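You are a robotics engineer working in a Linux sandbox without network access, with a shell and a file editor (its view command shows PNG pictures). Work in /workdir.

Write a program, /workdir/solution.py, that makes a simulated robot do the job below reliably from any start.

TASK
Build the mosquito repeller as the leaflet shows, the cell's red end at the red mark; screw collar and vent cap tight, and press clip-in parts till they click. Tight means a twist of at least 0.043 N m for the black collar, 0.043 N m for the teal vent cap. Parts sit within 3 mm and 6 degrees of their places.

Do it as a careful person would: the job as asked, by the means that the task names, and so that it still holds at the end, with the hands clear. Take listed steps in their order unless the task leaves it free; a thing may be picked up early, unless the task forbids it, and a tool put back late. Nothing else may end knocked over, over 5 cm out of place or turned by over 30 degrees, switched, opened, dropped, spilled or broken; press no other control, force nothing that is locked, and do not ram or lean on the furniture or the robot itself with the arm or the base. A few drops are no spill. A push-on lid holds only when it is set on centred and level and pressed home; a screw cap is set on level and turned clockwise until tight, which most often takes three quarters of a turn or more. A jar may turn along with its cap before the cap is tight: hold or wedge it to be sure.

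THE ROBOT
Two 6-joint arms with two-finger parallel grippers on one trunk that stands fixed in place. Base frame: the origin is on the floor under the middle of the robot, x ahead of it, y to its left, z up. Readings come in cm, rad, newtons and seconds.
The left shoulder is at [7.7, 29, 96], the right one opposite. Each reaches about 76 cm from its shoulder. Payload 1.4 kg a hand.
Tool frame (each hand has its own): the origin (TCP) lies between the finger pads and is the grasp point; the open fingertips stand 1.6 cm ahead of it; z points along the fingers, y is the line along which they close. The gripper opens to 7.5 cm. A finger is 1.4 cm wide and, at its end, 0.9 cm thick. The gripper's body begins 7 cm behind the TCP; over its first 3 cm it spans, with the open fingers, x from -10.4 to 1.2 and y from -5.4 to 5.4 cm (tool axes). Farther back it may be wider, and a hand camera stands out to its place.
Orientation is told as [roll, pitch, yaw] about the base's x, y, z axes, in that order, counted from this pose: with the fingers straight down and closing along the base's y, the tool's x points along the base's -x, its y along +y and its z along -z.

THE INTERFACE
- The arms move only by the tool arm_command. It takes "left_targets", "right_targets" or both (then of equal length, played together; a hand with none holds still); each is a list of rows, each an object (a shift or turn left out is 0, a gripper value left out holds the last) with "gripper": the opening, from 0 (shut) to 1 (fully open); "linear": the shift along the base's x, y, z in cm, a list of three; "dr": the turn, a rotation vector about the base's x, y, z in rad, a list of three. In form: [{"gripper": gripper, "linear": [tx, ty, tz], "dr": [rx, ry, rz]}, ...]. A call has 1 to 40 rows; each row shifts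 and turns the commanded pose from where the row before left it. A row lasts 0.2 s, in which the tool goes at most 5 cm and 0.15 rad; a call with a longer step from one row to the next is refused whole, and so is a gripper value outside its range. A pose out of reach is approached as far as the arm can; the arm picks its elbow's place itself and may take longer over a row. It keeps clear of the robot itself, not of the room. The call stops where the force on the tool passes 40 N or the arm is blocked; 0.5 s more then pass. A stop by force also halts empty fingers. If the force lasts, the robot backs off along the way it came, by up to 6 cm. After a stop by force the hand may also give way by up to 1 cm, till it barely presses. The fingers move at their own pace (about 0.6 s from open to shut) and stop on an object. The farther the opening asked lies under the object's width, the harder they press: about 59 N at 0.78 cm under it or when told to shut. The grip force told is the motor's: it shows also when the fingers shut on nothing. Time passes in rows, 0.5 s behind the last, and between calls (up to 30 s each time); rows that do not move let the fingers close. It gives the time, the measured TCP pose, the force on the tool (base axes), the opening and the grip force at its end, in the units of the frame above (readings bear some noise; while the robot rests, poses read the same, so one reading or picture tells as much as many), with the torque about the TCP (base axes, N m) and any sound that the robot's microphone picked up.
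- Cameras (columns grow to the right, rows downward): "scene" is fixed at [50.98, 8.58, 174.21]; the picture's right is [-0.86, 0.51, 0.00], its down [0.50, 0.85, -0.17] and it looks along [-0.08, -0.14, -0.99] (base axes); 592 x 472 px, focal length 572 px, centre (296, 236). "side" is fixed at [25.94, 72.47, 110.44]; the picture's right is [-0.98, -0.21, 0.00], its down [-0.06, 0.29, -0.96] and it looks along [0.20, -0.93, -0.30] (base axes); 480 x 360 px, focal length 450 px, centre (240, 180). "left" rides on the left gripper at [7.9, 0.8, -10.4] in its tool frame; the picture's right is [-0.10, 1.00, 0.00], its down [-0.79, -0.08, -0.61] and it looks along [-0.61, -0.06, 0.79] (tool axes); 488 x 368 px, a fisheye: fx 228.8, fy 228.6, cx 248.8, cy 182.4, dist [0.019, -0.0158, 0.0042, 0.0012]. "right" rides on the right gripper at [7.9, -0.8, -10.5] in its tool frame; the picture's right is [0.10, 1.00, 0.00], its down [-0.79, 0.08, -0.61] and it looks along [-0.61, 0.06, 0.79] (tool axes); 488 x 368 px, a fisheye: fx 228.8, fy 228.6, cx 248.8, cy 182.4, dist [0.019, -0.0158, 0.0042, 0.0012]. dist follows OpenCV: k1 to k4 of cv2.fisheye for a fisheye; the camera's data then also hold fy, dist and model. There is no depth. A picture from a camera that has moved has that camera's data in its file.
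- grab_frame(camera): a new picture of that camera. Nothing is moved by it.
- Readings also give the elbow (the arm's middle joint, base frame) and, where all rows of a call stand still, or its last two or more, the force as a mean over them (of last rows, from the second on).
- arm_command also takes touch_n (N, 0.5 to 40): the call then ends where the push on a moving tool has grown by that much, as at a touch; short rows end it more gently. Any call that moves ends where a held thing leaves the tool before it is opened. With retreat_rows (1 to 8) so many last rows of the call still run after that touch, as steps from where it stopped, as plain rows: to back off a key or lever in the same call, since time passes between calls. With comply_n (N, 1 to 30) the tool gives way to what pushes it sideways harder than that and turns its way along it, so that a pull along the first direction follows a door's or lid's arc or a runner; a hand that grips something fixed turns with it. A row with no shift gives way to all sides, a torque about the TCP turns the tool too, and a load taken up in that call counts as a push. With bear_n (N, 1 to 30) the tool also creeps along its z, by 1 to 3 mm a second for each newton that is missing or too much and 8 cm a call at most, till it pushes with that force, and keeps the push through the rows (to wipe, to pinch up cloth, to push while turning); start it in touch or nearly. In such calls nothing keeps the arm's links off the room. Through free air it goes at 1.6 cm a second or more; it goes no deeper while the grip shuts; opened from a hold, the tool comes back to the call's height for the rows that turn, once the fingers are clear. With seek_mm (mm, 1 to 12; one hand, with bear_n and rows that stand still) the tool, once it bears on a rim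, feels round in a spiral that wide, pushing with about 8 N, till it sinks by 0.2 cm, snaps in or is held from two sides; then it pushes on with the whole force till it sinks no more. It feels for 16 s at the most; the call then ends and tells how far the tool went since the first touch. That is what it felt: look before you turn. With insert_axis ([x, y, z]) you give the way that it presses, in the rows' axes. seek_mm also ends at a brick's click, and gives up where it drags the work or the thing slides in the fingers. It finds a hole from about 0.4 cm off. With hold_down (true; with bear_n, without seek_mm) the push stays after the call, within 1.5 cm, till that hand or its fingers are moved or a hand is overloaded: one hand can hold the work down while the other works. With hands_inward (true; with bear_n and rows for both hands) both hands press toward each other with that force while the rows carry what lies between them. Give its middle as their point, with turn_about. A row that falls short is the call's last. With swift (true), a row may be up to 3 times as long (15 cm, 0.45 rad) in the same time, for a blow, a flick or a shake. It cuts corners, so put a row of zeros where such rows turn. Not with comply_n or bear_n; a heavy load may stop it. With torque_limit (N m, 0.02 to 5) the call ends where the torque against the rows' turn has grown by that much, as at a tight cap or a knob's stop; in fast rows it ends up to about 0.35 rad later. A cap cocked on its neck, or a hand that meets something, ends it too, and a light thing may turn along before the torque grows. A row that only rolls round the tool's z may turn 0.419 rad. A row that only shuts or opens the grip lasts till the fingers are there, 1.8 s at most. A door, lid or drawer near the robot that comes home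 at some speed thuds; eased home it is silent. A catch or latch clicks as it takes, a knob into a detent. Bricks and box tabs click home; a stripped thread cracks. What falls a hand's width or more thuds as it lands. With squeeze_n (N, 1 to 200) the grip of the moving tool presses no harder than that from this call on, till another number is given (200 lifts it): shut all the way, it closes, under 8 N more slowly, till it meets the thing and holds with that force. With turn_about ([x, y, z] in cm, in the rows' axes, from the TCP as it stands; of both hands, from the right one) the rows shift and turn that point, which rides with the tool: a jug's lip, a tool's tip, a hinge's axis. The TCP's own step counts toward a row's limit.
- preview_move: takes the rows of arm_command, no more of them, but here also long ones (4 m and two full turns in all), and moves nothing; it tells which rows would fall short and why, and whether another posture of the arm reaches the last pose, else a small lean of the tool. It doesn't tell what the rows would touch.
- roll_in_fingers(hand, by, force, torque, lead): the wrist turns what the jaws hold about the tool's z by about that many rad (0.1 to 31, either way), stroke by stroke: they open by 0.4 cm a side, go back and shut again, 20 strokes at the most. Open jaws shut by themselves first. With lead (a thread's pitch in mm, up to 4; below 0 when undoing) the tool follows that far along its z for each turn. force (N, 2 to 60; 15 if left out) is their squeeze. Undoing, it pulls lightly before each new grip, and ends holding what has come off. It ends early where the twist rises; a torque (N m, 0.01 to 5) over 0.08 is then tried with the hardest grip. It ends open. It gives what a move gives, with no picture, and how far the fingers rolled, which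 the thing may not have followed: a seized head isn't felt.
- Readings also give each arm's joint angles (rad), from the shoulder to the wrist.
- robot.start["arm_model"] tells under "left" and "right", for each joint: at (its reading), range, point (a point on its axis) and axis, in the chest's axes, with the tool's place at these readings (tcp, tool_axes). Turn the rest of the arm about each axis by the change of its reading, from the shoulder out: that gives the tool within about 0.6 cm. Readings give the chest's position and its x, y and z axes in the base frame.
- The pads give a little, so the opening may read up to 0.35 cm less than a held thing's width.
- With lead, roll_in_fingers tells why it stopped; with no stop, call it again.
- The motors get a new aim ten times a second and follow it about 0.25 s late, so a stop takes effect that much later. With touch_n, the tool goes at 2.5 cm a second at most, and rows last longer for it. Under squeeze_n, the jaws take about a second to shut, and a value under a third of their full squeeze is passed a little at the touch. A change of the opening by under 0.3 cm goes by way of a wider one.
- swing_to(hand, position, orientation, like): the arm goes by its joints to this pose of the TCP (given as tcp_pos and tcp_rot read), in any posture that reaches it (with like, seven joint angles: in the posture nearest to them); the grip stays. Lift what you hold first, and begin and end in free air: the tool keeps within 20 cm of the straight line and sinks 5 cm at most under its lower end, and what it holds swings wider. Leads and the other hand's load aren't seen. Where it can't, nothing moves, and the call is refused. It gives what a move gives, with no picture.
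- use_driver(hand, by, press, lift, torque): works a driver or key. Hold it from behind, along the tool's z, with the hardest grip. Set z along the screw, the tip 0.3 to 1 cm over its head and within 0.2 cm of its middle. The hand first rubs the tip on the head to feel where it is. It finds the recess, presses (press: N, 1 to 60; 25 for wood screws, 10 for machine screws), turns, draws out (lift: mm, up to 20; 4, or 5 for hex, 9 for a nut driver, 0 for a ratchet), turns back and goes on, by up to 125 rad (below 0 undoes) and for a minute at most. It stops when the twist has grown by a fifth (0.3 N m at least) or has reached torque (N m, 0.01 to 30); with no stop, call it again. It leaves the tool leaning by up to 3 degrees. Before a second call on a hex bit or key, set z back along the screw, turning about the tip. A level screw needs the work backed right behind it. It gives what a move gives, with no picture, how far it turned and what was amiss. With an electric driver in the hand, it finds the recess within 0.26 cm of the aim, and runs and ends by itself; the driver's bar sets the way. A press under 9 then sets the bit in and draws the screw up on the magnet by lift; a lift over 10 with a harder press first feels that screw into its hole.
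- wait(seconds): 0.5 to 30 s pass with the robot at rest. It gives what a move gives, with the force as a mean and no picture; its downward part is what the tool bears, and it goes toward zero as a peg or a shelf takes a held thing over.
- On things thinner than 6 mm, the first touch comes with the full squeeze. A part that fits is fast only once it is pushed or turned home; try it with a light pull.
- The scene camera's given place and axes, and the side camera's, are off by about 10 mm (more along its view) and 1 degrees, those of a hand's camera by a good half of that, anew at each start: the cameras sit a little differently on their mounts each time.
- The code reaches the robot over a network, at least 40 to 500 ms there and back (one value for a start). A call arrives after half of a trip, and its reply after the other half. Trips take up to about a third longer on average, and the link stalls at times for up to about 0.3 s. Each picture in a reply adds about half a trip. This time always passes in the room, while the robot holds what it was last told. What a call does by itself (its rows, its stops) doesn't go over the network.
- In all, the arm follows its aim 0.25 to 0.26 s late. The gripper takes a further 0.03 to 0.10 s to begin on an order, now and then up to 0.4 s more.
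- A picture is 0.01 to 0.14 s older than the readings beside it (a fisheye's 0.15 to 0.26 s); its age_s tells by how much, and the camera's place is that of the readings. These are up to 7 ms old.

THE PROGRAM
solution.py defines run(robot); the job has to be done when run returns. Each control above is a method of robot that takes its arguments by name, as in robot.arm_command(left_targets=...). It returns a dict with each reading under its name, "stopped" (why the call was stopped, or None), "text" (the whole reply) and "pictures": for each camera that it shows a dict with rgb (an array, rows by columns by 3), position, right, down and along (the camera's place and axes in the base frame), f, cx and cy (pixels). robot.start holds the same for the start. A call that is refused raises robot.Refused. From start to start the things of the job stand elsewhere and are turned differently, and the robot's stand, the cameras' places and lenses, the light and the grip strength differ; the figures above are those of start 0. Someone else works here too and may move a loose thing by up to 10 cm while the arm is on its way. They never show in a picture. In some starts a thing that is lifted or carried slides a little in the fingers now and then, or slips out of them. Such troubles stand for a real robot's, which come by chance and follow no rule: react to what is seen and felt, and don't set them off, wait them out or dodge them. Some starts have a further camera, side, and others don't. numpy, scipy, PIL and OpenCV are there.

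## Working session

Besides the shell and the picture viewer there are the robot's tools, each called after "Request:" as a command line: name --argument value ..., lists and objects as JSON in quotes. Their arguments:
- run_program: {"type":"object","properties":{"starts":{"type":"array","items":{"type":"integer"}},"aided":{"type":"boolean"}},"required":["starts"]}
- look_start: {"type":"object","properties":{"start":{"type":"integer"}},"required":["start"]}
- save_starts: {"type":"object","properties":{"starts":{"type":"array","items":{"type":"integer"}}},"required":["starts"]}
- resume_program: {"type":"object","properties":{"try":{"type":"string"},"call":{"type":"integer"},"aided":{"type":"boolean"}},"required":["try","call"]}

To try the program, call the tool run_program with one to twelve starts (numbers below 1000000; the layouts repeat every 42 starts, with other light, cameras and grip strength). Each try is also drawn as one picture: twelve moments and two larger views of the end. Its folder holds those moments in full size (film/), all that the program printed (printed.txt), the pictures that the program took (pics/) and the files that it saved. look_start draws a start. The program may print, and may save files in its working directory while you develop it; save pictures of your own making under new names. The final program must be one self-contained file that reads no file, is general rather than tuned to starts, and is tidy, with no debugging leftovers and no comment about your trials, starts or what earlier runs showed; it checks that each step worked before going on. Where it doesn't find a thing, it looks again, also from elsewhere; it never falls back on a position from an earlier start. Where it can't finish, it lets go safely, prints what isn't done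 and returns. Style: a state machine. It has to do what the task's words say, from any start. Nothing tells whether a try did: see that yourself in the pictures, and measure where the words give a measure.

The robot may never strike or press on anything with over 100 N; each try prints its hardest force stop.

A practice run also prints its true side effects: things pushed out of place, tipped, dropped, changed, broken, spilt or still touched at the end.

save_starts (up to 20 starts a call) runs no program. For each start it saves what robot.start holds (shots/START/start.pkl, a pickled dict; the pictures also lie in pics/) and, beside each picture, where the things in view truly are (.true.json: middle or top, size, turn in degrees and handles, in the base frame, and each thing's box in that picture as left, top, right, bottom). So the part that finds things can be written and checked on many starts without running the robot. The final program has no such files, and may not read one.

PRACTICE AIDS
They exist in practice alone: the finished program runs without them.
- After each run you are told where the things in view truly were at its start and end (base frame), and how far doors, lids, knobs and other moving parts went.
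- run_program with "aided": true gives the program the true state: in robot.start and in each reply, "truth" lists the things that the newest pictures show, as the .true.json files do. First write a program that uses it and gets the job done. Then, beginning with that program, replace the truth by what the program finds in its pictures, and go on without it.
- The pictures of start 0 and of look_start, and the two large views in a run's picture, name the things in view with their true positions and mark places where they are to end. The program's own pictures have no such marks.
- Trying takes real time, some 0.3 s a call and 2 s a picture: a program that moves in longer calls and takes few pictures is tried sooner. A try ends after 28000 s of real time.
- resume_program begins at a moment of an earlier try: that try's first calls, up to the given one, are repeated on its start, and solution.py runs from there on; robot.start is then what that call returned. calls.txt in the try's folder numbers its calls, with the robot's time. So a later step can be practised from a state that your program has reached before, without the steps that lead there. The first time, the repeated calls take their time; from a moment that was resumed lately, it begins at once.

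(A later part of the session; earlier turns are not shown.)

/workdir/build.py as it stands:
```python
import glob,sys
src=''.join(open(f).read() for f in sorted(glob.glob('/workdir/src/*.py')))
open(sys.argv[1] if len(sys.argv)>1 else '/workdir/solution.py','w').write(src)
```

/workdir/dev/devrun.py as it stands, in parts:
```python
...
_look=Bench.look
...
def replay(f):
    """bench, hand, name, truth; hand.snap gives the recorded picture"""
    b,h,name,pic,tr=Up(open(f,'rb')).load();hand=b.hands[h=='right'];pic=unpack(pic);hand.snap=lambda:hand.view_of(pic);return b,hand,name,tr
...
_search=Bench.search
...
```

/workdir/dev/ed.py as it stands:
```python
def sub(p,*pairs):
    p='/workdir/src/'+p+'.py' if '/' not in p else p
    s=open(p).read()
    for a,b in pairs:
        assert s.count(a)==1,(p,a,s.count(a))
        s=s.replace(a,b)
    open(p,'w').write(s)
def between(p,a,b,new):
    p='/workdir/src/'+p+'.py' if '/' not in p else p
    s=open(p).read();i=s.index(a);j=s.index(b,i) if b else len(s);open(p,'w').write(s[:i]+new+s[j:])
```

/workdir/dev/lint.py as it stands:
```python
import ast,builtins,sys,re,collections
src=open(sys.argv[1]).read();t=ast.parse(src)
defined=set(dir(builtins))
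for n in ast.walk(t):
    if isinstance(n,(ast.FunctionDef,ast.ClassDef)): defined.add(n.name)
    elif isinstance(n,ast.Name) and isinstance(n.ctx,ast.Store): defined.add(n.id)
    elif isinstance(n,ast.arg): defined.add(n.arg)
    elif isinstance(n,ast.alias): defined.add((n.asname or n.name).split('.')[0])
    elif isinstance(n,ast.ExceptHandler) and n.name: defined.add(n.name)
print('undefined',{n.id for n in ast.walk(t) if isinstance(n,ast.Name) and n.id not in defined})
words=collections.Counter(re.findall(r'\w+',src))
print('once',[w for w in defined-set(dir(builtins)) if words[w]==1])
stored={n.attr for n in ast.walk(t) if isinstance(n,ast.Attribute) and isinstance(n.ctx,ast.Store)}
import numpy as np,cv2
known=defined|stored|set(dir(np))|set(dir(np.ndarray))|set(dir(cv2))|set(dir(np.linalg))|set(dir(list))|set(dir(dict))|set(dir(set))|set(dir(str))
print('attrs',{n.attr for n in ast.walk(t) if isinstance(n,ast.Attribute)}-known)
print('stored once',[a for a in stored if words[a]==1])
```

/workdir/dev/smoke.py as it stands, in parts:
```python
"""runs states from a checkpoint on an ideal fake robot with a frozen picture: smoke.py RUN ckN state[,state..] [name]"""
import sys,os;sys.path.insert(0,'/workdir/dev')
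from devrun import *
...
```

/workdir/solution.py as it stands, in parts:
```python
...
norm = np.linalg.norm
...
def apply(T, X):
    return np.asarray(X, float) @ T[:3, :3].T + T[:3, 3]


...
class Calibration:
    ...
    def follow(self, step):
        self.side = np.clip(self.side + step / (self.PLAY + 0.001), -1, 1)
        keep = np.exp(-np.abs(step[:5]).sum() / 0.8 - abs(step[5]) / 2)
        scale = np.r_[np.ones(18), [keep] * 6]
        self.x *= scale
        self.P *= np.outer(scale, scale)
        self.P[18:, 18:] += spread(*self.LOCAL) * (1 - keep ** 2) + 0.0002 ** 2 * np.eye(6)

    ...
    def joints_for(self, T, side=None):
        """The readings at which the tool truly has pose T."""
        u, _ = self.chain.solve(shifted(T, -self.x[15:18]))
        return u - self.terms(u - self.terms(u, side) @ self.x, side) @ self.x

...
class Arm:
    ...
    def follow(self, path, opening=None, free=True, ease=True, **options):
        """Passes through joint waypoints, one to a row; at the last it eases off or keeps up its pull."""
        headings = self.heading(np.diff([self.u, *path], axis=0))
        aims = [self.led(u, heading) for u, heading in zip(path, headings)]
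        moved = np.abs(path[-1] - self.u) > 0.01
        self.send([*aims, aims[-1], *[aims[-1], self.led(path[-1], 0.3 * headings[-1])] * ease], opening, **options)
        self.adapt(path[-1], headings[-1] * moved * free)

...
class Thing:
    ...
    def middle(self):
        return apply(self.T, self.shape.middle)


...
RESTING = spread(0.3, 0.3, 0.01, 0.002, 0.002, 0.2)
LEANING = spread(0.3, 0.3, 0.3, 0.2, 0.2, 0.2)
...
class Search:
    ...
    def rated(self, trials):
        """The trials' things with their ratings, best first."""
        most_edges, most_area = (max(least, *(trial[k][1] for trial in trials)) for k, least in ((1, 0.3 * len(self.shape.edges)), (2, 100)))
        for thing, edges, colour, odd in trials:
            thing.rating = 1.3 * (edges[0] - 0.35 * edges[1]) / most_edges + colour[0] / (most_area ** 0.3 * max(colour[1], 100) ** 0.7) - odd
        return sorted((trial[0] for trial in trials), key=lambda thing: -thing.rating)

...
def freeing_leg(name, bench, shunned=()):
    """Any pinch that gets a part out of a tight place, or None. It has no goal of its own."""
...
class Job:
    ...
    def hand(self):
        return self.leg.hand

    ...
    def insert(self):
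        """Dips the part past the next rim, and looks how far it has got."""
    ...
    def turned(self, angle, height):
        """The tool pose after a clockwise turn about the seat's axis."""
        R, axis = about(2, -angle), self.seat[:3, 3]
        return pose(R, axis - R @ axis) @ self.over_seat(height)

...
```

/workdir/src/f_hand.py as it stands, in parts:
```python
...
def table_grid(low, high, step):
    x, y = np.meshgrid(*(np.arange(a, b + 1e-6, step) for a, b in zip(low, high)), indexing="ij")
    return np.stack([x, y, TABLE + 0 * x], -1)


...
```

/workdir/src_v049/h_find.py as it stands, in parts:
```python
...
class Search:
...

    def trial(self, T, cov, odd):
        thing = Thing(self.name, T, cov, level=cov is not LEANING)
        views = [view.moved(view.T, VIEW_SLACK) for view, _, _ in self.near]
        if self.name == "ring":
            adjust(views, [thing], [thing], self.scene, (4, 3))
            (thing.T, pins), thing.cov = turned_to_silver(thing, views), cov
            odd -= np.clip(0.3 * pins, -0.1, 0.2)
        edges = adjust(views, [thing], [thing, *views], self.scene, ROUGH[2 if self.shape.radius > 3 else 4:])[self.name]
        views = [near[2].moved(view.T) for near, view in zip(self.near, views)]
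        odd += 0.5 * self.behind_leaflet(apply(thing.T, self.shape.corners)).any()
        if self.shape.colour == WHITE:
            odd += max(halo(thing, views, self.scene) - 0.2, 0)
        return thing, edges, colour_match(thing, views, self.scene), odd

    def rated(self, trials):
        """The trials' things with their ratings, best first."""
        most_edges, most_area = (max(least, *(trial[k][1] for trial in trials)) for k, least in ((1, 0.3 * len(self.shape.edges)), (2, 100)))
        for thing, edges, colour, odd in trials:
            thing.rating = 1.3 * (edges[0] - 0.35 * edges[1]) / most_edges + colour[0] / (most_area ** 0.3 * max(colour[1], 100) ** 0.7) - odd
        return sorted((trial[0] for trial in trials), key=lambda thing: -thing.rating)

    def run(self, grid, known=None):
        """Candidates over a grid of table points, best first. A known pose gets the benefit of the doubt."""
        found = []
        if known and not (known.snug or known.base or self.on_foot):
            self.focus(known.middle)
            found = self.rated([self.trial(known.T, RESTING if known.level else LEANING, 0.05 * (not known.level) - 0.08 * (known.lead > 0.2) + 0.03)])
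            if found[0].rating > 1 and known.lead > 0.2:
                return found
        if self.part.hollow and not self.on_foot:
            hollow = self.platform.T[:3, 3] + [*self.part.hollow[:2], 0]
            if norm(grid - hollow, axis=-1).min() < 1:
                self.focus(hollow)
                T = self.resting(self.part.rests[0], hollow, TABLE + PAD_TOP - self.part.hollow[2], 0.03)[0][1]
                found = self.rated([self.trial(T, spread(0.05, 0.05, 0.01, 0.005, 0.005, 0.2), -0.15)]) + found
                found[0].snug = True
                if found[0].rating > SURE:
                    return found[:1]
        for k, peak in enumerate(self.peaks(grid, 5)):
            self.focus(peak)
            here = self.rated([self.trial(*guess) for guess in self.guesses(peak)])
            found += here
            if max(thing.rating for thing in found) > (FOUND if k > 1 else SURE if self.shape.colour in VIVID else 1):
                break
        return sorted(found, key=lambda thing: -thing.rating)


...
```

```bash
cd /workdir && grep -c candidate src/*.py | tr '\n' ' '; sed -i "s/The trials' things with their ratings, best first./The fitted things with their ratings, best first./; s/\btrials\b/fits/g; s/self\.trial(/self.fitted(/g; s/def trial(/def fitted(/" src/h_find.py; sed -i 's/\btrial\b/fit/g' src/h_find.py; sed -i 's/\btrial\b/guess/g' src/f_hand.py; grep -n "trial" src/*.py; grep -n "\bfits\?\b" src/h_find.py | cut -c1-190; grep -n "guess" src/f_hand.py | cut -c1-150; python3 build.py && python3 dev/lint.py solution.py | head -2; awk 'length>140' solution.py | wc -l; cd dev; export OMP_NUM_THREADS=1; N=2 python3 smoke.py 049_start950 46 set_down "Bench.look=lambda *a,**k:None;Bench.check_around=lambda *a,**k:None;Bench.inspect=lambda *a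,**k:None" 2>&1 | tail -5 | cut -c1-150; cat > _t.py <<'E'
import sys;sys.path.insert(0,'/workdir/dev')
from devrun import *
import devrun as D
class R: truth={};n=0;last={}
b,h,name,tr=replay('/workdir/runs/049_start950/K0179.pkl') if os.path.exists('/workdir/runs/049_start950/K0179.pkl') else replay(sorted(glob.glob('/workdir/runs/049_start950/K01[78]*'))[0])
v=D._look(b,h,name);print(name,h.held and h.held.rating,b.things[name].rating)
b.views=[v];t=b.things['button'];f=D._search(b,'button',table_grid(t.middle[:2]-2,t.middle[:2]+2,.3));print(f and f.rating)
E
python3 _t.py
```

```text
src/a_geometry.py:0 src/b_arm.py:0 src/c_shapes.py:0 src/d_vision.py:0 src/e_room.py:0 src/f_hand.py:0 src/g_parts.py:0 src/h_find.py:0 src/i_plan.py:0 src/j_bench.py:0 src/k_job.py:0 73:        """For many poses: how well skin colours and edges fit, on average over the views."""
121:        """Poses around a peak that fit: (pose, covariance, how odd it would be)."""
172:    def rated(self, fits):
174:        most_edges, most_area = (max(least, *(fit[k][1] for fit in fits)) for k, least in ((1, 0.3 * len(self.shape.edges)), (2, 100)))
175:        for thing, edges, colour, odd in fits:
177:        return sorted((fit[0] for fit in fits), key=lambda thing: -thing.rating)
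244:    """How well a thing fits the views as it stands: about 1 if it is there, below 0 if not."""
105:            guess = view.moved(expected)
106:            return *sum(adjust([guess], landmarks, [guess], scene, FINE, [start]).values()), guess
144:            guess = Thing(name, start, pivot @ cov @ pivot.T)
145:            starts = [nudged(start, best_nudge(own, [guess], scene, start[:3, 3], guess.cov))] if search else []
146:            adjust([own], [guess], [guess], scene, FINE[search:], starts)
147:            guess.rating = rating(guess, [own], scene)
148:            return guess
154:            slid = max((fit(self.slid_pose(own, swing)) for swing in swings), key=lambda guess: guess.rating)
undefined set()
once []
5
SET_DOWN #46
LOCATE #52
PLAN #52
foot 1.063984013855087 1.0604011808226321
1.4336354825048039
```

```bash
cd /workdir && grep -n '.\{141,\}' src/*.py
```

```text
src/h_find.py:144:        return norm(apply(A, self.shape.middle) - apply(B, self.shape.middle)) < 0.5 and np.abs(twins - B)[:, :3, :3].max((1, 2)).min() < 0.25
src/h_find.py:176:            thing.rating = 1.3 * (edges[0] - 0.35 * edges[1]) / most_edges + colour[0] / (most_area ** 0.3 * max(colour[1], 100) ** 0.7) - odd
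src/h_find.py:184:            found = self.rated([self.fitted(known.T, RESTING if known.level else LEANING, 0.05 * (not known.level) - 0.08 * (known.lead > 0.2) + 0.03)])
src/i_plan.py:221:        cost = (2 * tilts ** 2 + 2 * skew + np.abs(offsets) / shape.radius + 2 / (1 + np.minimum(*(mask.sum(1) for mask in contacts))))[firm]
src/k_job.py:424:            hand.follow([hand.cal.joints_for(self.turned(self.angle + turn, max(self.height - sink * turn, 0))) for turn in turns], **options)
```

```bash
cd /workdir/dev && cat > _e.py <<'E'
from ed import *
sub('h_find',("""        return norm(apply(A, self.shape.middle) - apply(B, self.shape.middle)) < 0.5 and np.abs(twins - B)[:, :3, :3].max((1, 2)).min() < 0.25
""","""        apart = norm(apply(A, self.shape.middle) - apply(B, self.shape.middle))
        return apart < 0.5 and np.abs(twins - B)[:, :3, :3].max((1, 2)).min() < 0.25
"""),
("""            thing.rating = 1.3 * (edges[0] - 0.35 * edges[1]) / most_edges + colour[0] / (most_area ** 0.3 * max(colour[1], 100) ** 0.7) - odd
""","""            area = most_area ** 0.3 * max(colour[1], 100) ** 0.7
            thing.rating = 1.3 * (edges[0] - 0.35 * edges[1]) / most_edges + colour[0] / area - odd
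"""),
("""            found = self.rated([self.fitted(known.T, RESTING if known.level else LEANING, 0.05 * (not known.level) - 0.08 * (known.lead > 0.2) + 0.03)])
""","""            odd = 0.03 + 0.05 * (not known.level) - 0.08 * (known.lead > 0.2)
            found = self.rated([self.fitted(known.T, RESTING if known.level else LEANING, odd)])
"""))
sub('i_plan',("""        cost = (2 * tilts ** 2 + 2 * skew + np.abs(offsets) / shape.radius + 2 / (1 + np.minimum(*(mask.sum(1) for mask in contacts))))[firm]
""","""        touching = np.minimum(*(mask.sum(1) for mask in contacts))
        cost = (2 * tilts ** 2 + 2 * skew + np.abs(offsets) / shape.radius + 2 / (1 + touching))[firm]
"""))
sub('k_job',("""        try:
            hand.follow([hand.cal.joints_for(self.turned(self.angle + turn, max(self.height - sink * turn, 0))) for turn in turns], **options)
""","""        path = [hand.cal.joints_for(self.turned(self.angle + turn, max(self.height - sink * turn, 0))) for turn in turns]
        try:
            hand.follow(path, **options)
"""))
E
python3 _e.py; export OMP_NUM_THREADS=1; cat >> _t.py <<'E'
print(freeing_leg('button',b).cost)
b.things['button'].snug=False;f=D._search(b,'button',table_grid(t.middle[:2]-2,t.middle[:2]+2,.3));print(f and f.rating)
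E
python3 _t.py; N=3 python3 smoke.py 049_start950 $(grep -m1 "^SCREW" ../runs/049_start950/log.txt | grep -o '#[0-9]*' | tr -d '#') screw 2>&1 | tail -5 | cut -c1-150; cd ..; python3 build.py && python3 dev/lint.py solution.py | head -2; rm -rf src_v050; cp -r src src_v050; cp solution.py /workdir/dev/solution_v050.py
```

```text
foot 1.063984013855087 1.0604011808226321
1.4336354825048039
0.4003443392665485
1.3356157545674567
SCREW #514 [0.0 0.6 7.0] r0.7/0.8 err [1.0 -0.1 0.5] t1 -3.64 -0.03 z6.9-9.1 t0 y-91
STROKE #514
  twists 1.4:0.20
WIND_BACK #516
STROKE #524
undefined set()
once []
```

Request:
run_program --starts '[1000,1001,1002,1003,1004,1005,1006,1007,1008,1009]' --aided false

```text
start 1000: the program ran to its end; ended at 2540 s after 1234 calls; force stops 0; side effects: none; picture: runs/050_start1000/film.png
truly, at the start (base frame, cm): weighted heater foot middle [27.3, 19.3, 76.6], turned -150.0 degrees; green heater cell middle [39.8, -18.5, 77.1], turned -90.0 degrees; amber refill middle [41.0, -5.7, 79.1], turned -90.0 degrees; beige wick middle [41.0, -12.0, 79.4], turned -90.0 degrees; teal cell cover middle [21.9, -24.8, 76.2], turned -178.0 degrees; white wick holder middle [26.3, 2.3, 76.5], turned -90.0 degrees; black collar middle [31.6, -10.4, 77.5], turned 44.0 degrees; white heater shell middle [41.0, 2.3, 80.1], turned -90.0 degrees; brown heating ring middle [42.7, 12.5, 76.1], turned -116.0 degrees; teal vent cap middle [33.3, 2.3, 77.6], turned -90.0 degrees; orange button cap middle [26.3, -5.7, 76.6], turned -90.0 degrees; green lamp lens middle [34.2, -27.8, 75.8], turned -11.0 degrees; grey parts pad middle [33.8, -7.5, 75.7], turned -90.0 degrees; mosquito repeller leaflet middle [56.5, 2.0, 88.3], turned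 -90.0 degrees
truly, at the end (base frame, cm): weighted heater foot middle [32.1, 17.3, 76.6], turned -150.0 degrees; green heater cell middle [30.2, 16.2, 77.4], turned -150.0 degrees; amber refill middle [35.3, 19.1, 79.7], turned 30.0 degrees; beige wick middle [35.2, 19.1, 81.7], turned -8.0 degrees; teal cell cover middle [30.2, 16.2, 77.9], turned -150.0 degrees; white wick holder middle [35.3, 19.1, 82.5], turned -57.0 degrees; black collar middle [35.3, 19.1, 82.4], turned -137.0 degrees; white heater shell middle [35.2, 19.1, 81.1], turned 30.0 degrees; brown heating ring middle [35.2, 19.1, 84.9], turned 30.0 degrees; teal vent cap middle [35.2, 19.1, 85.4], turned 148.0 degrees; orange button cap middle [26.1, 16.1, 77.6], turned -85.0 degrees; green lamp lens middle [28.1, 12.6, 77.6], turned 144.0 degrees; grey parts pad middle [33.8, -7.5, 75.7], turned -90.0 degrees
no longer in its place: lamp lens
no longer in its place: wick holder
the heating ring is not home yet

start 1001: the program ran to its end; ended at 2320 s after 1212 calls; force stops 0; side effects: none; picture: runs/050_start1001/film.png
truly, at the start (base frame, cm): weighted heater foot middle [41.5, 8.8, 76.6], turned -65.0 degrees; green heater cell middle [49.8, -28.5, 77.1], turned -90.0 degrees; amber refill middle [50.2, -14.5, 79.1], turned -104.0 degrees; beige wick middle [51.0, -22.0, 79.4], turned -90.0 degrees; teal cell cover middle [38.3, -28.5, 76.8], turned -90.0 degrees; white wick holder middle [36.3, -7.7, 76.5], turned -90.0 degrees; black collar middle [47.2, -33.6, 76.7], turned -85.0 degrees; white heater shell middle [51.0, -7.7, 80.1], turned -90.0 degrees; brown heating ring middle [43.8, -15.7, 77.1], turned -90.0 degrees; teal vent cap middle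 [43.3, -7.7, 77.6], turned -90.0 degrees; orange button cap middle [36.3, -15.7, 76.6], turned -90.0 degrees; green lamp lens middle [37.0, -38.6, 75.8], turned -67.0 degrees; grey parts pad middle [43.8, -17.5, 75.7], turned -90.0 degrees; mosquito repeller leaflet middle [66.5, -8.0, 88.3], turned -90.0 degrees
truly, at the end (base frame, cm): weighted heater foot middle [41.5, 8.8, 76.6], turned -65.0 degrees; green heater cell middle [42.4, 6.8, 77.4], turned -65.0 degrees; amber refill middle [39.9, 12.0, 79.7], turned 116.0 degrees; beige wick middle [56.4, 12.6, 75.3], turned -17.0 degrees; teal cell cover middle [42.4, 6.8, 77.9], turned -65.0 degrees; white wick holder middle [39.9, 12.0, 82.5], turned -157.0 degrees; black collar middle [39.9, 12.0, 82.4], turned -71.0 degrees; white heater shell middle [52.0, -7.7, 80.1], turned -86.0 degrees; brown heating ring middle [43.9, -15.7, 77.1], turned -90.0 degrees; teal vent cap middle [43.3, -7.8, 77.6], turned -90.0 degrees; orange button cap middle [42.2, 2.7, 77.6], turned -142.0 degrees; green lamp lens middle [45.8, 4.4, 77.6], turned -106.0 degrees; grey parts pad middle [43.9, -17.5, 75.7], turned -90.0 degrees
the lamp lens can't be put in from this side
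the button cap does not find its way in
no longer in its place: heater shell
the wick is not home yet
no grip takes the wick to its place
no grip takes the wick to its place
no grip takes the wick to its place
no grip takes the wick to its place
no grip takes the wick to its place
no grip takes the wick to its place
no grip takes the wick to its place
no grip takes the wick to its place
no grip takes the wick to its place
no grip takes the wick to its place
no grip takes the wick to its place
Not done: wick, heater shell, heating ring, vent cap

start 1002: the program ran to its end; ended at 1589 s after 681 calls; force stops 0; side effects: none; picture: runs/050_start1002/film.png
truly, at the start (base frame, cm): weighted heater foot middle [34.4, 18.7, 76.6], turned 85.0 degrees; green heater cell middle [39.8, -23.5, 77.1], turned -90.0 degrees; amber refill middle [41.0, -10.7, 79.1], turned -90.0 degrees; beige wick middle [41.0, -17.0, 79.4], turned -90.0 degrees; teal cell cover middle [28.3, -23.5, 76.8], turned -90.0 degrees; white wick holder middle [29.7, 5.3, 75.7], turned -21.0 degrees; black collar middle [28.7, -18.1, 77.5], turned 62.0 degrees; white heater shell middle [41.0, -2.7, 80.1], turned -90.0 degrees; brown heating ring middle [33.8, -10.7, 77.1], turned -90.0 degrees; teal vent cap middle [26.6, -8.3, 77.6], turned -64.0 degrees; orange button cap middle [34.1, 7.3, 75.8], turned -165.0 degrees; green lamp lens middle [34.3, -30.2, 75.8], turned -73.0 degrees; grey parts pad middle [33.8, -12.5, 75.7], turned -90.0 degrees; mosquito repeller leaflet middle [56.5, -3.0, 88.3], turned -90.0 degrees
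truly, at the end (base frame, cm): weighted heater foot middle [34.5, 18.7, 76.6], turned 85.0 degrees; green heater cell middle [34.6, 20.8, 77.4], turned 85.0 degrees; amber refill middle [34.2, 15.1, 79.7], turned -95.0 degrees; beige wick middle [34.2, 15.1, 81.6], turned 38.0 degrees; teal cell cover middle [34.7, 20.9, 77.9], turned -95.0 degrees; white wick holder middle [34.2, 15.1, 82.5], turned 17.0 degrees; black collar middle [34.2, 15.1, 82.4], turned -41.0 degrees; white heater shell middle [34.2, 15.1, 81.1], turned -96.0 degrees; brown heating ring middle [34.2, 15.1, 84.9], turned 86.0 degrees; teal vent cap middle [34.2, 15.1, 85.4], turned -168.0 degrees; orange button cap middle [37.0, 24.3, 77.6], turned -172.0 degrees; green lamp lens middle [33.0, 24.6, 77.6], turned 145.0 degrees; grey parts pad middle [33.8, -12.5, 75.7], turned -90.0 degrees

start 1003: the program ran to its end; ended at 1755 s after 840 calls; force stops 0; side effects: none; picture: runs/050_start1003/film.png
truly, at the start (base frame, cm): weighted heater foot middle [46.4, 14.0, 76.6], turned 89.0 degrees; green heater cell middle [49.8, -28.5, 77.1], turned -90.0 degrees; amber refill middle [41.8, 2.3, 76.5], turned 32.0 degrees; beige wick middle [51.0, -22.0, 79.4], turned -90.0 degrees; teal cell cover middle [38.3, -28.5, 76.8], turned -90.0 degrees; white wick holder middle [36.3, -7.7, 76.5], turned -90.0 degrees; black collar middle [52.7, -33.8, 76.1], turned 24.0 degrees; white heater shell middle [41.7, -9.6, 80.1], turned -5.0 degrees; brown heating ring middle [43.8, -15.7, 77.1], turned -90.0 degrees; teal vent cap middle [33.3, 2.2, 76.2], turned -104.0 degrees; orange button cap middle [39.5, -1.3, 75.8], turned -168.0 degrees; green lamp lens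 middle [44.0, -36.3, 75.8], turned 75.0 degrees; grey parts pad middle [43.8, -17.5, 75.7], turned -90.0 degrees; mosquito repeller leaflet middle [66.5, -8.0, 88.3], turned -90.0 degrees
truly, at the end (base frame, cm): weighted heater foot middle [42.0, 16.1, 76.6], turned 88.0 degrees; green heater cell middle [42.1, 18.2, 77.4], turned 88.0 degrees; amber refill middle [41.9, 12.5, 79.7], turned -92.0 degrees; beige wick middle [41.9, 12.5, 81.7], turned -134.0 degrees; teal cell cover middle [42.1, 18.3, 77.9], turned -92.0 degrees; white wick holder middle [41.9, 12.5, 82.5], turned 19.0 degrees; black collar middle [41.9, 12.5, 82.4], turned 126.0 degrees; white heater shell middle [41.9, 12.5, 81.1], turned -93.0 degrees; brown heating ring middle [41.9, 12.5, 84.9], turned 87.0 degrees; teal vent cap middle [41.9, 12.5, 85.4], turned 73.0 degrees; orange button cap middle [44.3, 21.8, 77.6], turned -170.0 degrees; green lamp lens middle [40.3, 22.0, 77.6], turned -173.0 degrees; grey parts pad middle [43.8, -17.5, 75.7], turned -90.0 degrees

start 1004: the program ran to its end; ended at 1730 s after 804 calls; force stops 0; side effects: none; picture: runs/050_start1004/film.png
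truly, at the start (base frame, cm): weighted heater foot middle [51.8, 17.8, 76.6], turned -174.0 degrees; green heater cell middle [54.8, -18.5, 77.1], turned -90.0 degrees; amber refill middle [56.0, -5.7, 79.1], turned -90.0 degrees; beige wick middle [56.0, -12.0, 79.4], turned -90.0 degrees; teal cell cover middle [43.3, -18.5, 76.8], turned -90.0 degrees; white wick holder middle [49.7, 8.7, 75.7], turned 169.0 degrees; black collar middle [53.8, -24.5, 76.1], turned -130.0 degrees; white heater shell middle [38.4, -2.6, 80.1], turned -149.0 degrees; brown heating ring middle [48.8, -5.7, 77.1], turned -90.0 degrees; teal vent cap middle [48.3, 2.3, 77.6], turned -90.0 degrees; orange button cap middle [40.3, 12.7, 75.8], turned -10.0 degrees; green lamp lens middle [48.6, -30.8, 75.8], turned 127.0 degrees; grey parts pad middle [48.8, -7.5, 75.7], turned -90.0 degrees; mosquito repeller leaflet middle [71.5, 2.0, 88.3], turned -90.0 degrees
truly, at the end (base frame, cm): weighted heater foot middle [42.6, 25.1, 76.6], turned -172.0 degrees; green heater cell middle [40.4, 24.8, 77.4], turned -172.0 degrees; amber refill middle [46.1, 25.6, 79.7], turned -172.0 degrees; beige wick middle [46.1, 25.7, 81.7], turned -44.0 degrees; teal cell cover middle [40.4, 24.8, 77.9], turned -172.0 degrees; white wick holder middle [46.1, 25.6, 82.5], turned -115.0 degrees; black collar middle [46.1, 25.6, 82.4], turned -33.0 degrees; white heater shell middle [46.2, 25.6, 81.1], turned -172.0 degrees; brown heating ring middle [46.2, 25.6, 84.9], turned 6.0 degrees; teal vent cap middle [46.2, 25.6, 85.4], turned 13.0 degrees; orange button cap middle [36.6, 26.3, 77.6], turned -48.0 degrees; green lamp lens middle [37.1, 22.3, 77.6], turned 154.0 degrees

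start 1005: the program ran to its end; ended at 1763 s after 839 calls; force stops 0; side effects: none; picture: runs/050_start1005/film.png
truly, at the start (base frame, cm): weighted heater foot middle [41.4, 11.3, 76.6], turned -97.0 degrees; green heater cell middle [44.8, -28.5, 77.1], turned -90.0 degrees; amber refill middle [28.8, -0.3, 77.7], turned 29.0 degrees; beige wick middle [46.0, -22.0, 79.4], turned -90.0 degrees; teal cell cover middle [41.7, -36.3, 75.9], turned 66.0 degrees; white wick holder middle [31.7, 13.0, 75.7], turned 176.0 degrees; black collar middle [49.3, -33.5, 76.1], turned 4.0 degrees; white heater shell middle [46.0, -7.7, 80.1], turned -90.0 degrees; brown heating ring middle [48.6, -0.3, 76.1], turned -80.0 degrees; teal vent cap middle [38.7, -11.7, 77.6], turned 2.0 degrees; orange button cap middle [31.3, -15.7, 76.6], turned -90.0 degrees; green lamp lens middle [26.6, -18.4, 75.8], turned -148.0 degrees; grey parts pad middle [38.8, -17.5, 75.7], turned -90.0 degrees; mosquito repeller leaflet middle [61.5, -8.0, 88.3], turned -90.0 degrees
truly, at the end (base frame, cm): weighted heater foot middle [41.4, 11.3, 76.6], turned -97.0 degrees; green heater cell middle [41.1, 9.2, 77.4], turned -97.0 degrees; amber refill middle [41.8, 15.0, 79.7], turned 83.0 degrees; beige wick middle [41.8, 14.9, 81.7], turned -88.0 degrees; teal cell cover middle [41.1, 9.1, 77.9], turned -97.0 degrees; white wick holder middle [41.8, 15.0, 82.5], turned -147.0 degrees; black collar middle [41.8, 15.0, 82.4], turned -169.0 degrees; white heater shell middle [41.8, 14.9, 81.1], turned 82.0 degrees; brown heating ring middle [41.8, 14.9, 84.9], turned 83.0 degrees; teal vent cap middle [41.8, 14.9, 85.4], turned 102.0 degrees; orange button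 cap middle [38.7, 5.8, 77.6], turned 152.0 degrees; green lamp lens middle [42.7, 5.3, 77.6], turned 161.0 degrees; grey parts pad middle [38.8, -17.5, 75.7], turned -90.0 degrees
no longer in its place: heating ring

start 1006: the program ran to its end; ended at 2141 s after 986 calls; force stops 0; side effects: none; picture: runs/050_start1006/film.png
truly, at the start (base frame, cm): weighted heater foot middle [49.0, 10.0, 76.6], turned -90.0 degrees; green heater cell middle [54.8, -28.5, 77.1], turned -90.0 degrees; amber refill middle [42.9, -15.4, 79.1], turned -155.0 degrees; beige wick middle [56.0, -22.0, 79.4], turned -90.0 degrees; teal cell cover middle [49.4, -35.7, 76.2], turned -132.0 degrees; white wick holder middle [56.5, 9.8, 75.7], turned 85.0 degrees; black collar middle [34.0, -25.4, 76.3], turned -99.0 degrees; white heater shell middle [56.0, -7.7, 80.1], turned -90.0 degrees; brown heating ring middle [44.2, -1.1, 76.1], turned 168.0 degrees; teal vent cap middle [39.1, 9.4, 76.2], turned -25.0 degrees; orange button cap middle [51.7, -0.1, 75.8], turned 110.0 degrees; green lamp lens middle [57.7, -40.5, 75.8], turned -160.0 degrees; grey parts pad middle [48.8, -17.5, 75.7], turned -90.0 degrees
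truly, at the end (base frame, cm): weighted heater foot middle [46.9, 19.2, 76.6], turned -90.0 degrees; green heater cell middle [46.8, 17.0, 77.4], turned -90.0 degrees; amber refill middle [46.9, 22.9, 79.7], turned 90.0 degrees; beige wick middle [46.9, 22.8, 81.6], turned -58.0 degrees; teal cell cover middle [46.9, 17.0, 77.9], turned 89.0 degrees; white wick holder middle [46.9, 22.9, 82.5], turned -75.0 degrees; black collar middle [46.9, 22.9, 82.4], turned -56.0 degrees; white heater shell middle [46.9, 22.8, 81.1], turned 89.0 degrees; brown heating ring middle [46.9, 22.8, 84.9], turned 89.0 degrees; teal vent cap middle [46.9, 22.8, 85.4], turned 137.0 degrees; orange button cap middle [44.8, 13.4, 77.6], turned 86.0 degrees; green lamp lens middle [48.8, 13.4, 77.6], turned -165.0 degrees; grey parts pad middle [48.8, -17.5, 75.7], turned -90.0 degrees
no longer in its place: heating ring

start 1007: the program ran to its end; ended at 1190 s after 519 calls; force stops 0; side effects: mh cell on the floor; picture: runs/050_start1007/film.png
truly, at the start (base frame, cm): weighted heater foot middle [32.9, 20.3, 76.6], turned 91.0 degrees; green heater cell middle [44.8, -18.5, 77.1], turned -90.0 degrees; amber refill middle [37.7, 3.8, 79.1], turned -67.0 degrees; beige wick middle [46.0, -12.0, 79.4], turned -90.0 degrees; teal cell cover middle [33.3, -18.5, 76.8], turned -90.0 degrees; white wick holder middle [33.4, 9.4, 75.7], turned -75.0 degrees; black collar middle [43.4, -27.3, 76.1], turned 93.0 degrees; white heater shell middle [44.7, 3.5, 80.1], turned -179.0 degrees; brown heating ring middle [44.7, 17.2, 76.1], turned -135.0 degrees; teal vent cap middle [45.6, 10.8, 76.2], turned -90.0 degrees; orange button cap middle [31.3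, -5.7, 76.6], turned -90.0 degrees; green lamp lens middle [39.0, -30.3, 75.8], turned -2.0 degrees; grey parts pad middle [38.8, -7.5, 75.7], turned -90.0 degrees; mosquito repeller leaflet middle [61.5, 2.0, 88.3], turned -90.0 degrees
truly, at the end (base frame, cm): weighted heater foot middle [32.9, 20.3, 76.6], turned 91.0 degrees; green heater cell middle [40.8, -5.0, 0.9], turned 89.0 degrees; amber refill middle [37.7, 3.8, 79.1], turned -67.0 degrees; beige wick middle [46.0, -12.0, 79.4], turned -90.0 degrees; teal cell cover middle [33.3, -18.5, 76.8], turned -90.0 degrees; white wick holder middle [33.4, 9.4, 75.7], turned -75.0 degrees; black collar middle [43.4, -27.3, 76.1], turned 93.0 degrees; white heater shell middle [44.7, 3.5, 80.1], turned -179.0 degrees; brown heating ring middle [44.7, 17.2, 76.1], turned -135.0 degrees; teal vent cap middle [45.6, 10.8, 76.2], turned -90.0 degrees; orange button cap middle [31.3, -5.7, 76.6], turned -90.0 degrees; green lamp lens middle [39.0, -30.3, 75.8], turned -2.0 degrees; grey parts pad middle [38.8, -7.5, 75.7], turned -90.0 degrees
the heater cell is not where it was
the heater cell is nowhere to be seen
the heater cell is nowhere to be seen
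the heater cell is nowhere to be seen
the heater cell is nowhere to be seen
the heater cell is nowhere to be seen
the heater cell is nowhere to be seen
the heater cell is nowhere to be seen
the heater cell is nowhere to be seen
the heater cell is nowhere to be seen
the heater cell is nowhere to be seen
the heater cell is nowhere to be seen
Not done: heater cell, cell cover, lamp lens, button cap, refill, wick holder, collar, wick, heater shell, heating ring, vent cap

start 1008: the program ran to its end; ended at 1800 s after 864 calls; force stops 0; side effects: none; picture: runs/050_start1008/film.png
truly, at the start (base frame, cm): weighted heater foot middle [46.6, 21.6, 76.6], turned -18.0 degrees; green heater cell middle [54.8, -18.5, 77.1], turned -90.0 degrees; amber refill middle [57.7, -5.1, 79.1], turned 25.0 degrees; beige wick middle [56.0, -12.0, 79.4], turned -90.0 degrees; teal cell cover middle [56.8, -28.3, 75.9], turned -107.0 degrees; white wick holder middle [50.1, 10.6, 75.7], turned 132.0 degrees; black collar middle [46.4, -18.6, 77.5], turned 67.0 degrees; white heater shell middle [56.0, 2.3, 80.1], turned -90.0 degrees; brown heating ring middle [48.8, -5.7, 77.1], turned -90.0 degrees; teal vent cap middle [41.1, -1.4, 77.6], turned 28.0 degrees; orange button cap middle [59.0, 14.4, 75.8], turned 92.0 degrees; green lamp lens middle [42.9, -28.1, 75.8], turned -176.0 degrees; grey parts pad middle [48.8, -7.5, 75.7], turned -90.0 degrees; mosquito repeller leaflet middle [71.5, 2.0, 88.3], turned -90.0 degrees
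truly, at the end (base frame, cm): weighted heater foot middle [46.5, 21.6, 76.6], turned -18.0 degrees; green heater cell middle [48.7, 20.9, 77.4], turned -18.0 degrees; amber refill middle [43.1, 22.7, 79.7], turned -18.0 degrees; beige wick middle [43.1, 22.8, 81.7], turned -74.0 degrees; teal cell cover middle [48.6, 20.9, 77.9], turned -18.0 degrees; white wick holder middle [43.1, 22.7, 82.5], turned 70.0 degrees; black collar middle [43.1, 22.7, 82.4], turned 71.0 degrees; white heater shell middle [43.1, 22.7, 81.1], turned -19.0 degrees; brown heating ring middle [43.1, 22.7, 84.9], turned -16.0 degrees; teal vent cap middle [43.1, 22.7, 85.4], turned -125.0 degrees; orange button cap middle [51.4, 17.9, 77.6], turned 75.0 degrees; green lamp lens middle [52.7, 21.7, 77.6], turned -14.0 degrees
no longer in its place: vent cap

start 1009: the program ran to its end; ended at 1791 s after 880 calls; force stops 0; side effects: none; picture: runs/050_start1009/film.png
truly, at the start (base frame, cm): weighted heater foot middle [34.1, 18.2, 76.6], turned 111.0 degrees; green heater cell middle [44.8, -23.5, 77.1], turned -90.0 degrees; amber refill middle [27.5, 4.6, 77.7], turned -18.0 degrees; beige wick middle [46.0, -17.0, 79.4], turned -90.0 degrees; teal cell cover middle [37.3, -33.5, 75.9], turned 108.0 degrees; white wick holder middle [48.9, 10.0, 75.7], turned -8.0 degrees; black collar middle [30.5, -13.5, 77.5], turned 90.0 degrees; white heater shell middle [46.8, -9.7, 80.1], turned -165.0 degrees; brown heating ring middle [38.8, -10.7, 77.1], turned -90.0 degrees; teal vent cap middle [37.2, -0.6, 77.6], turned -147.0 degrees; orange button cap middle [43.1, 5.8, 75.8], turned 127.0 degrees; green lamp lens middle [46.5, -30.8, 75.8], turned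 176.0 degrees; grey parts pad middle [38.8, -12.5, 75.7], turned -90.0 degrees; mosquito repeller leaflet middle [61.5, -3.0, 88.3], turned -90.0 degrees
truly, at the end (base frame, cm): weighted heater foot middle [34.1, 18.2, 76.6], turned 111.0 degrees; green heater cell middle [33.2, 20.3, 77.4], turned 111.0 degrees; amber refill middle [35.4, 14.8, 79.7], turned 111.0 degrees; beige wick middle [35.4, 14.8, 81.7], turned -13.0 degrees; teal cell cover middle [33.3, 20.3, 77.9], turned -69.0 degrees; white wick holder middle [35.4, 14.8, 82.5], turned 82.0 degrees; black collar middle [35.4, 14.8, 82.4], turned 42.0 degrees; white heater shell middle [35.4, 14.9, 81.1], turned -70.0 degrees; brown heating ring middle [35.4, 14.9, 84.9], turned 110.0 degrees; teal vent cap middle [35.4, 14.9, 85.4], turned 46.0 degrees; orange button cap middle [33.9, 24.3, 77.6], turned -10.0 degrees; green lamp lens middle [30.1, 22.9, 77.6], turned 37.0 degrees; grey parts pad middle [38.8, -12.5, 75.7], turned -90.0 degrees
```

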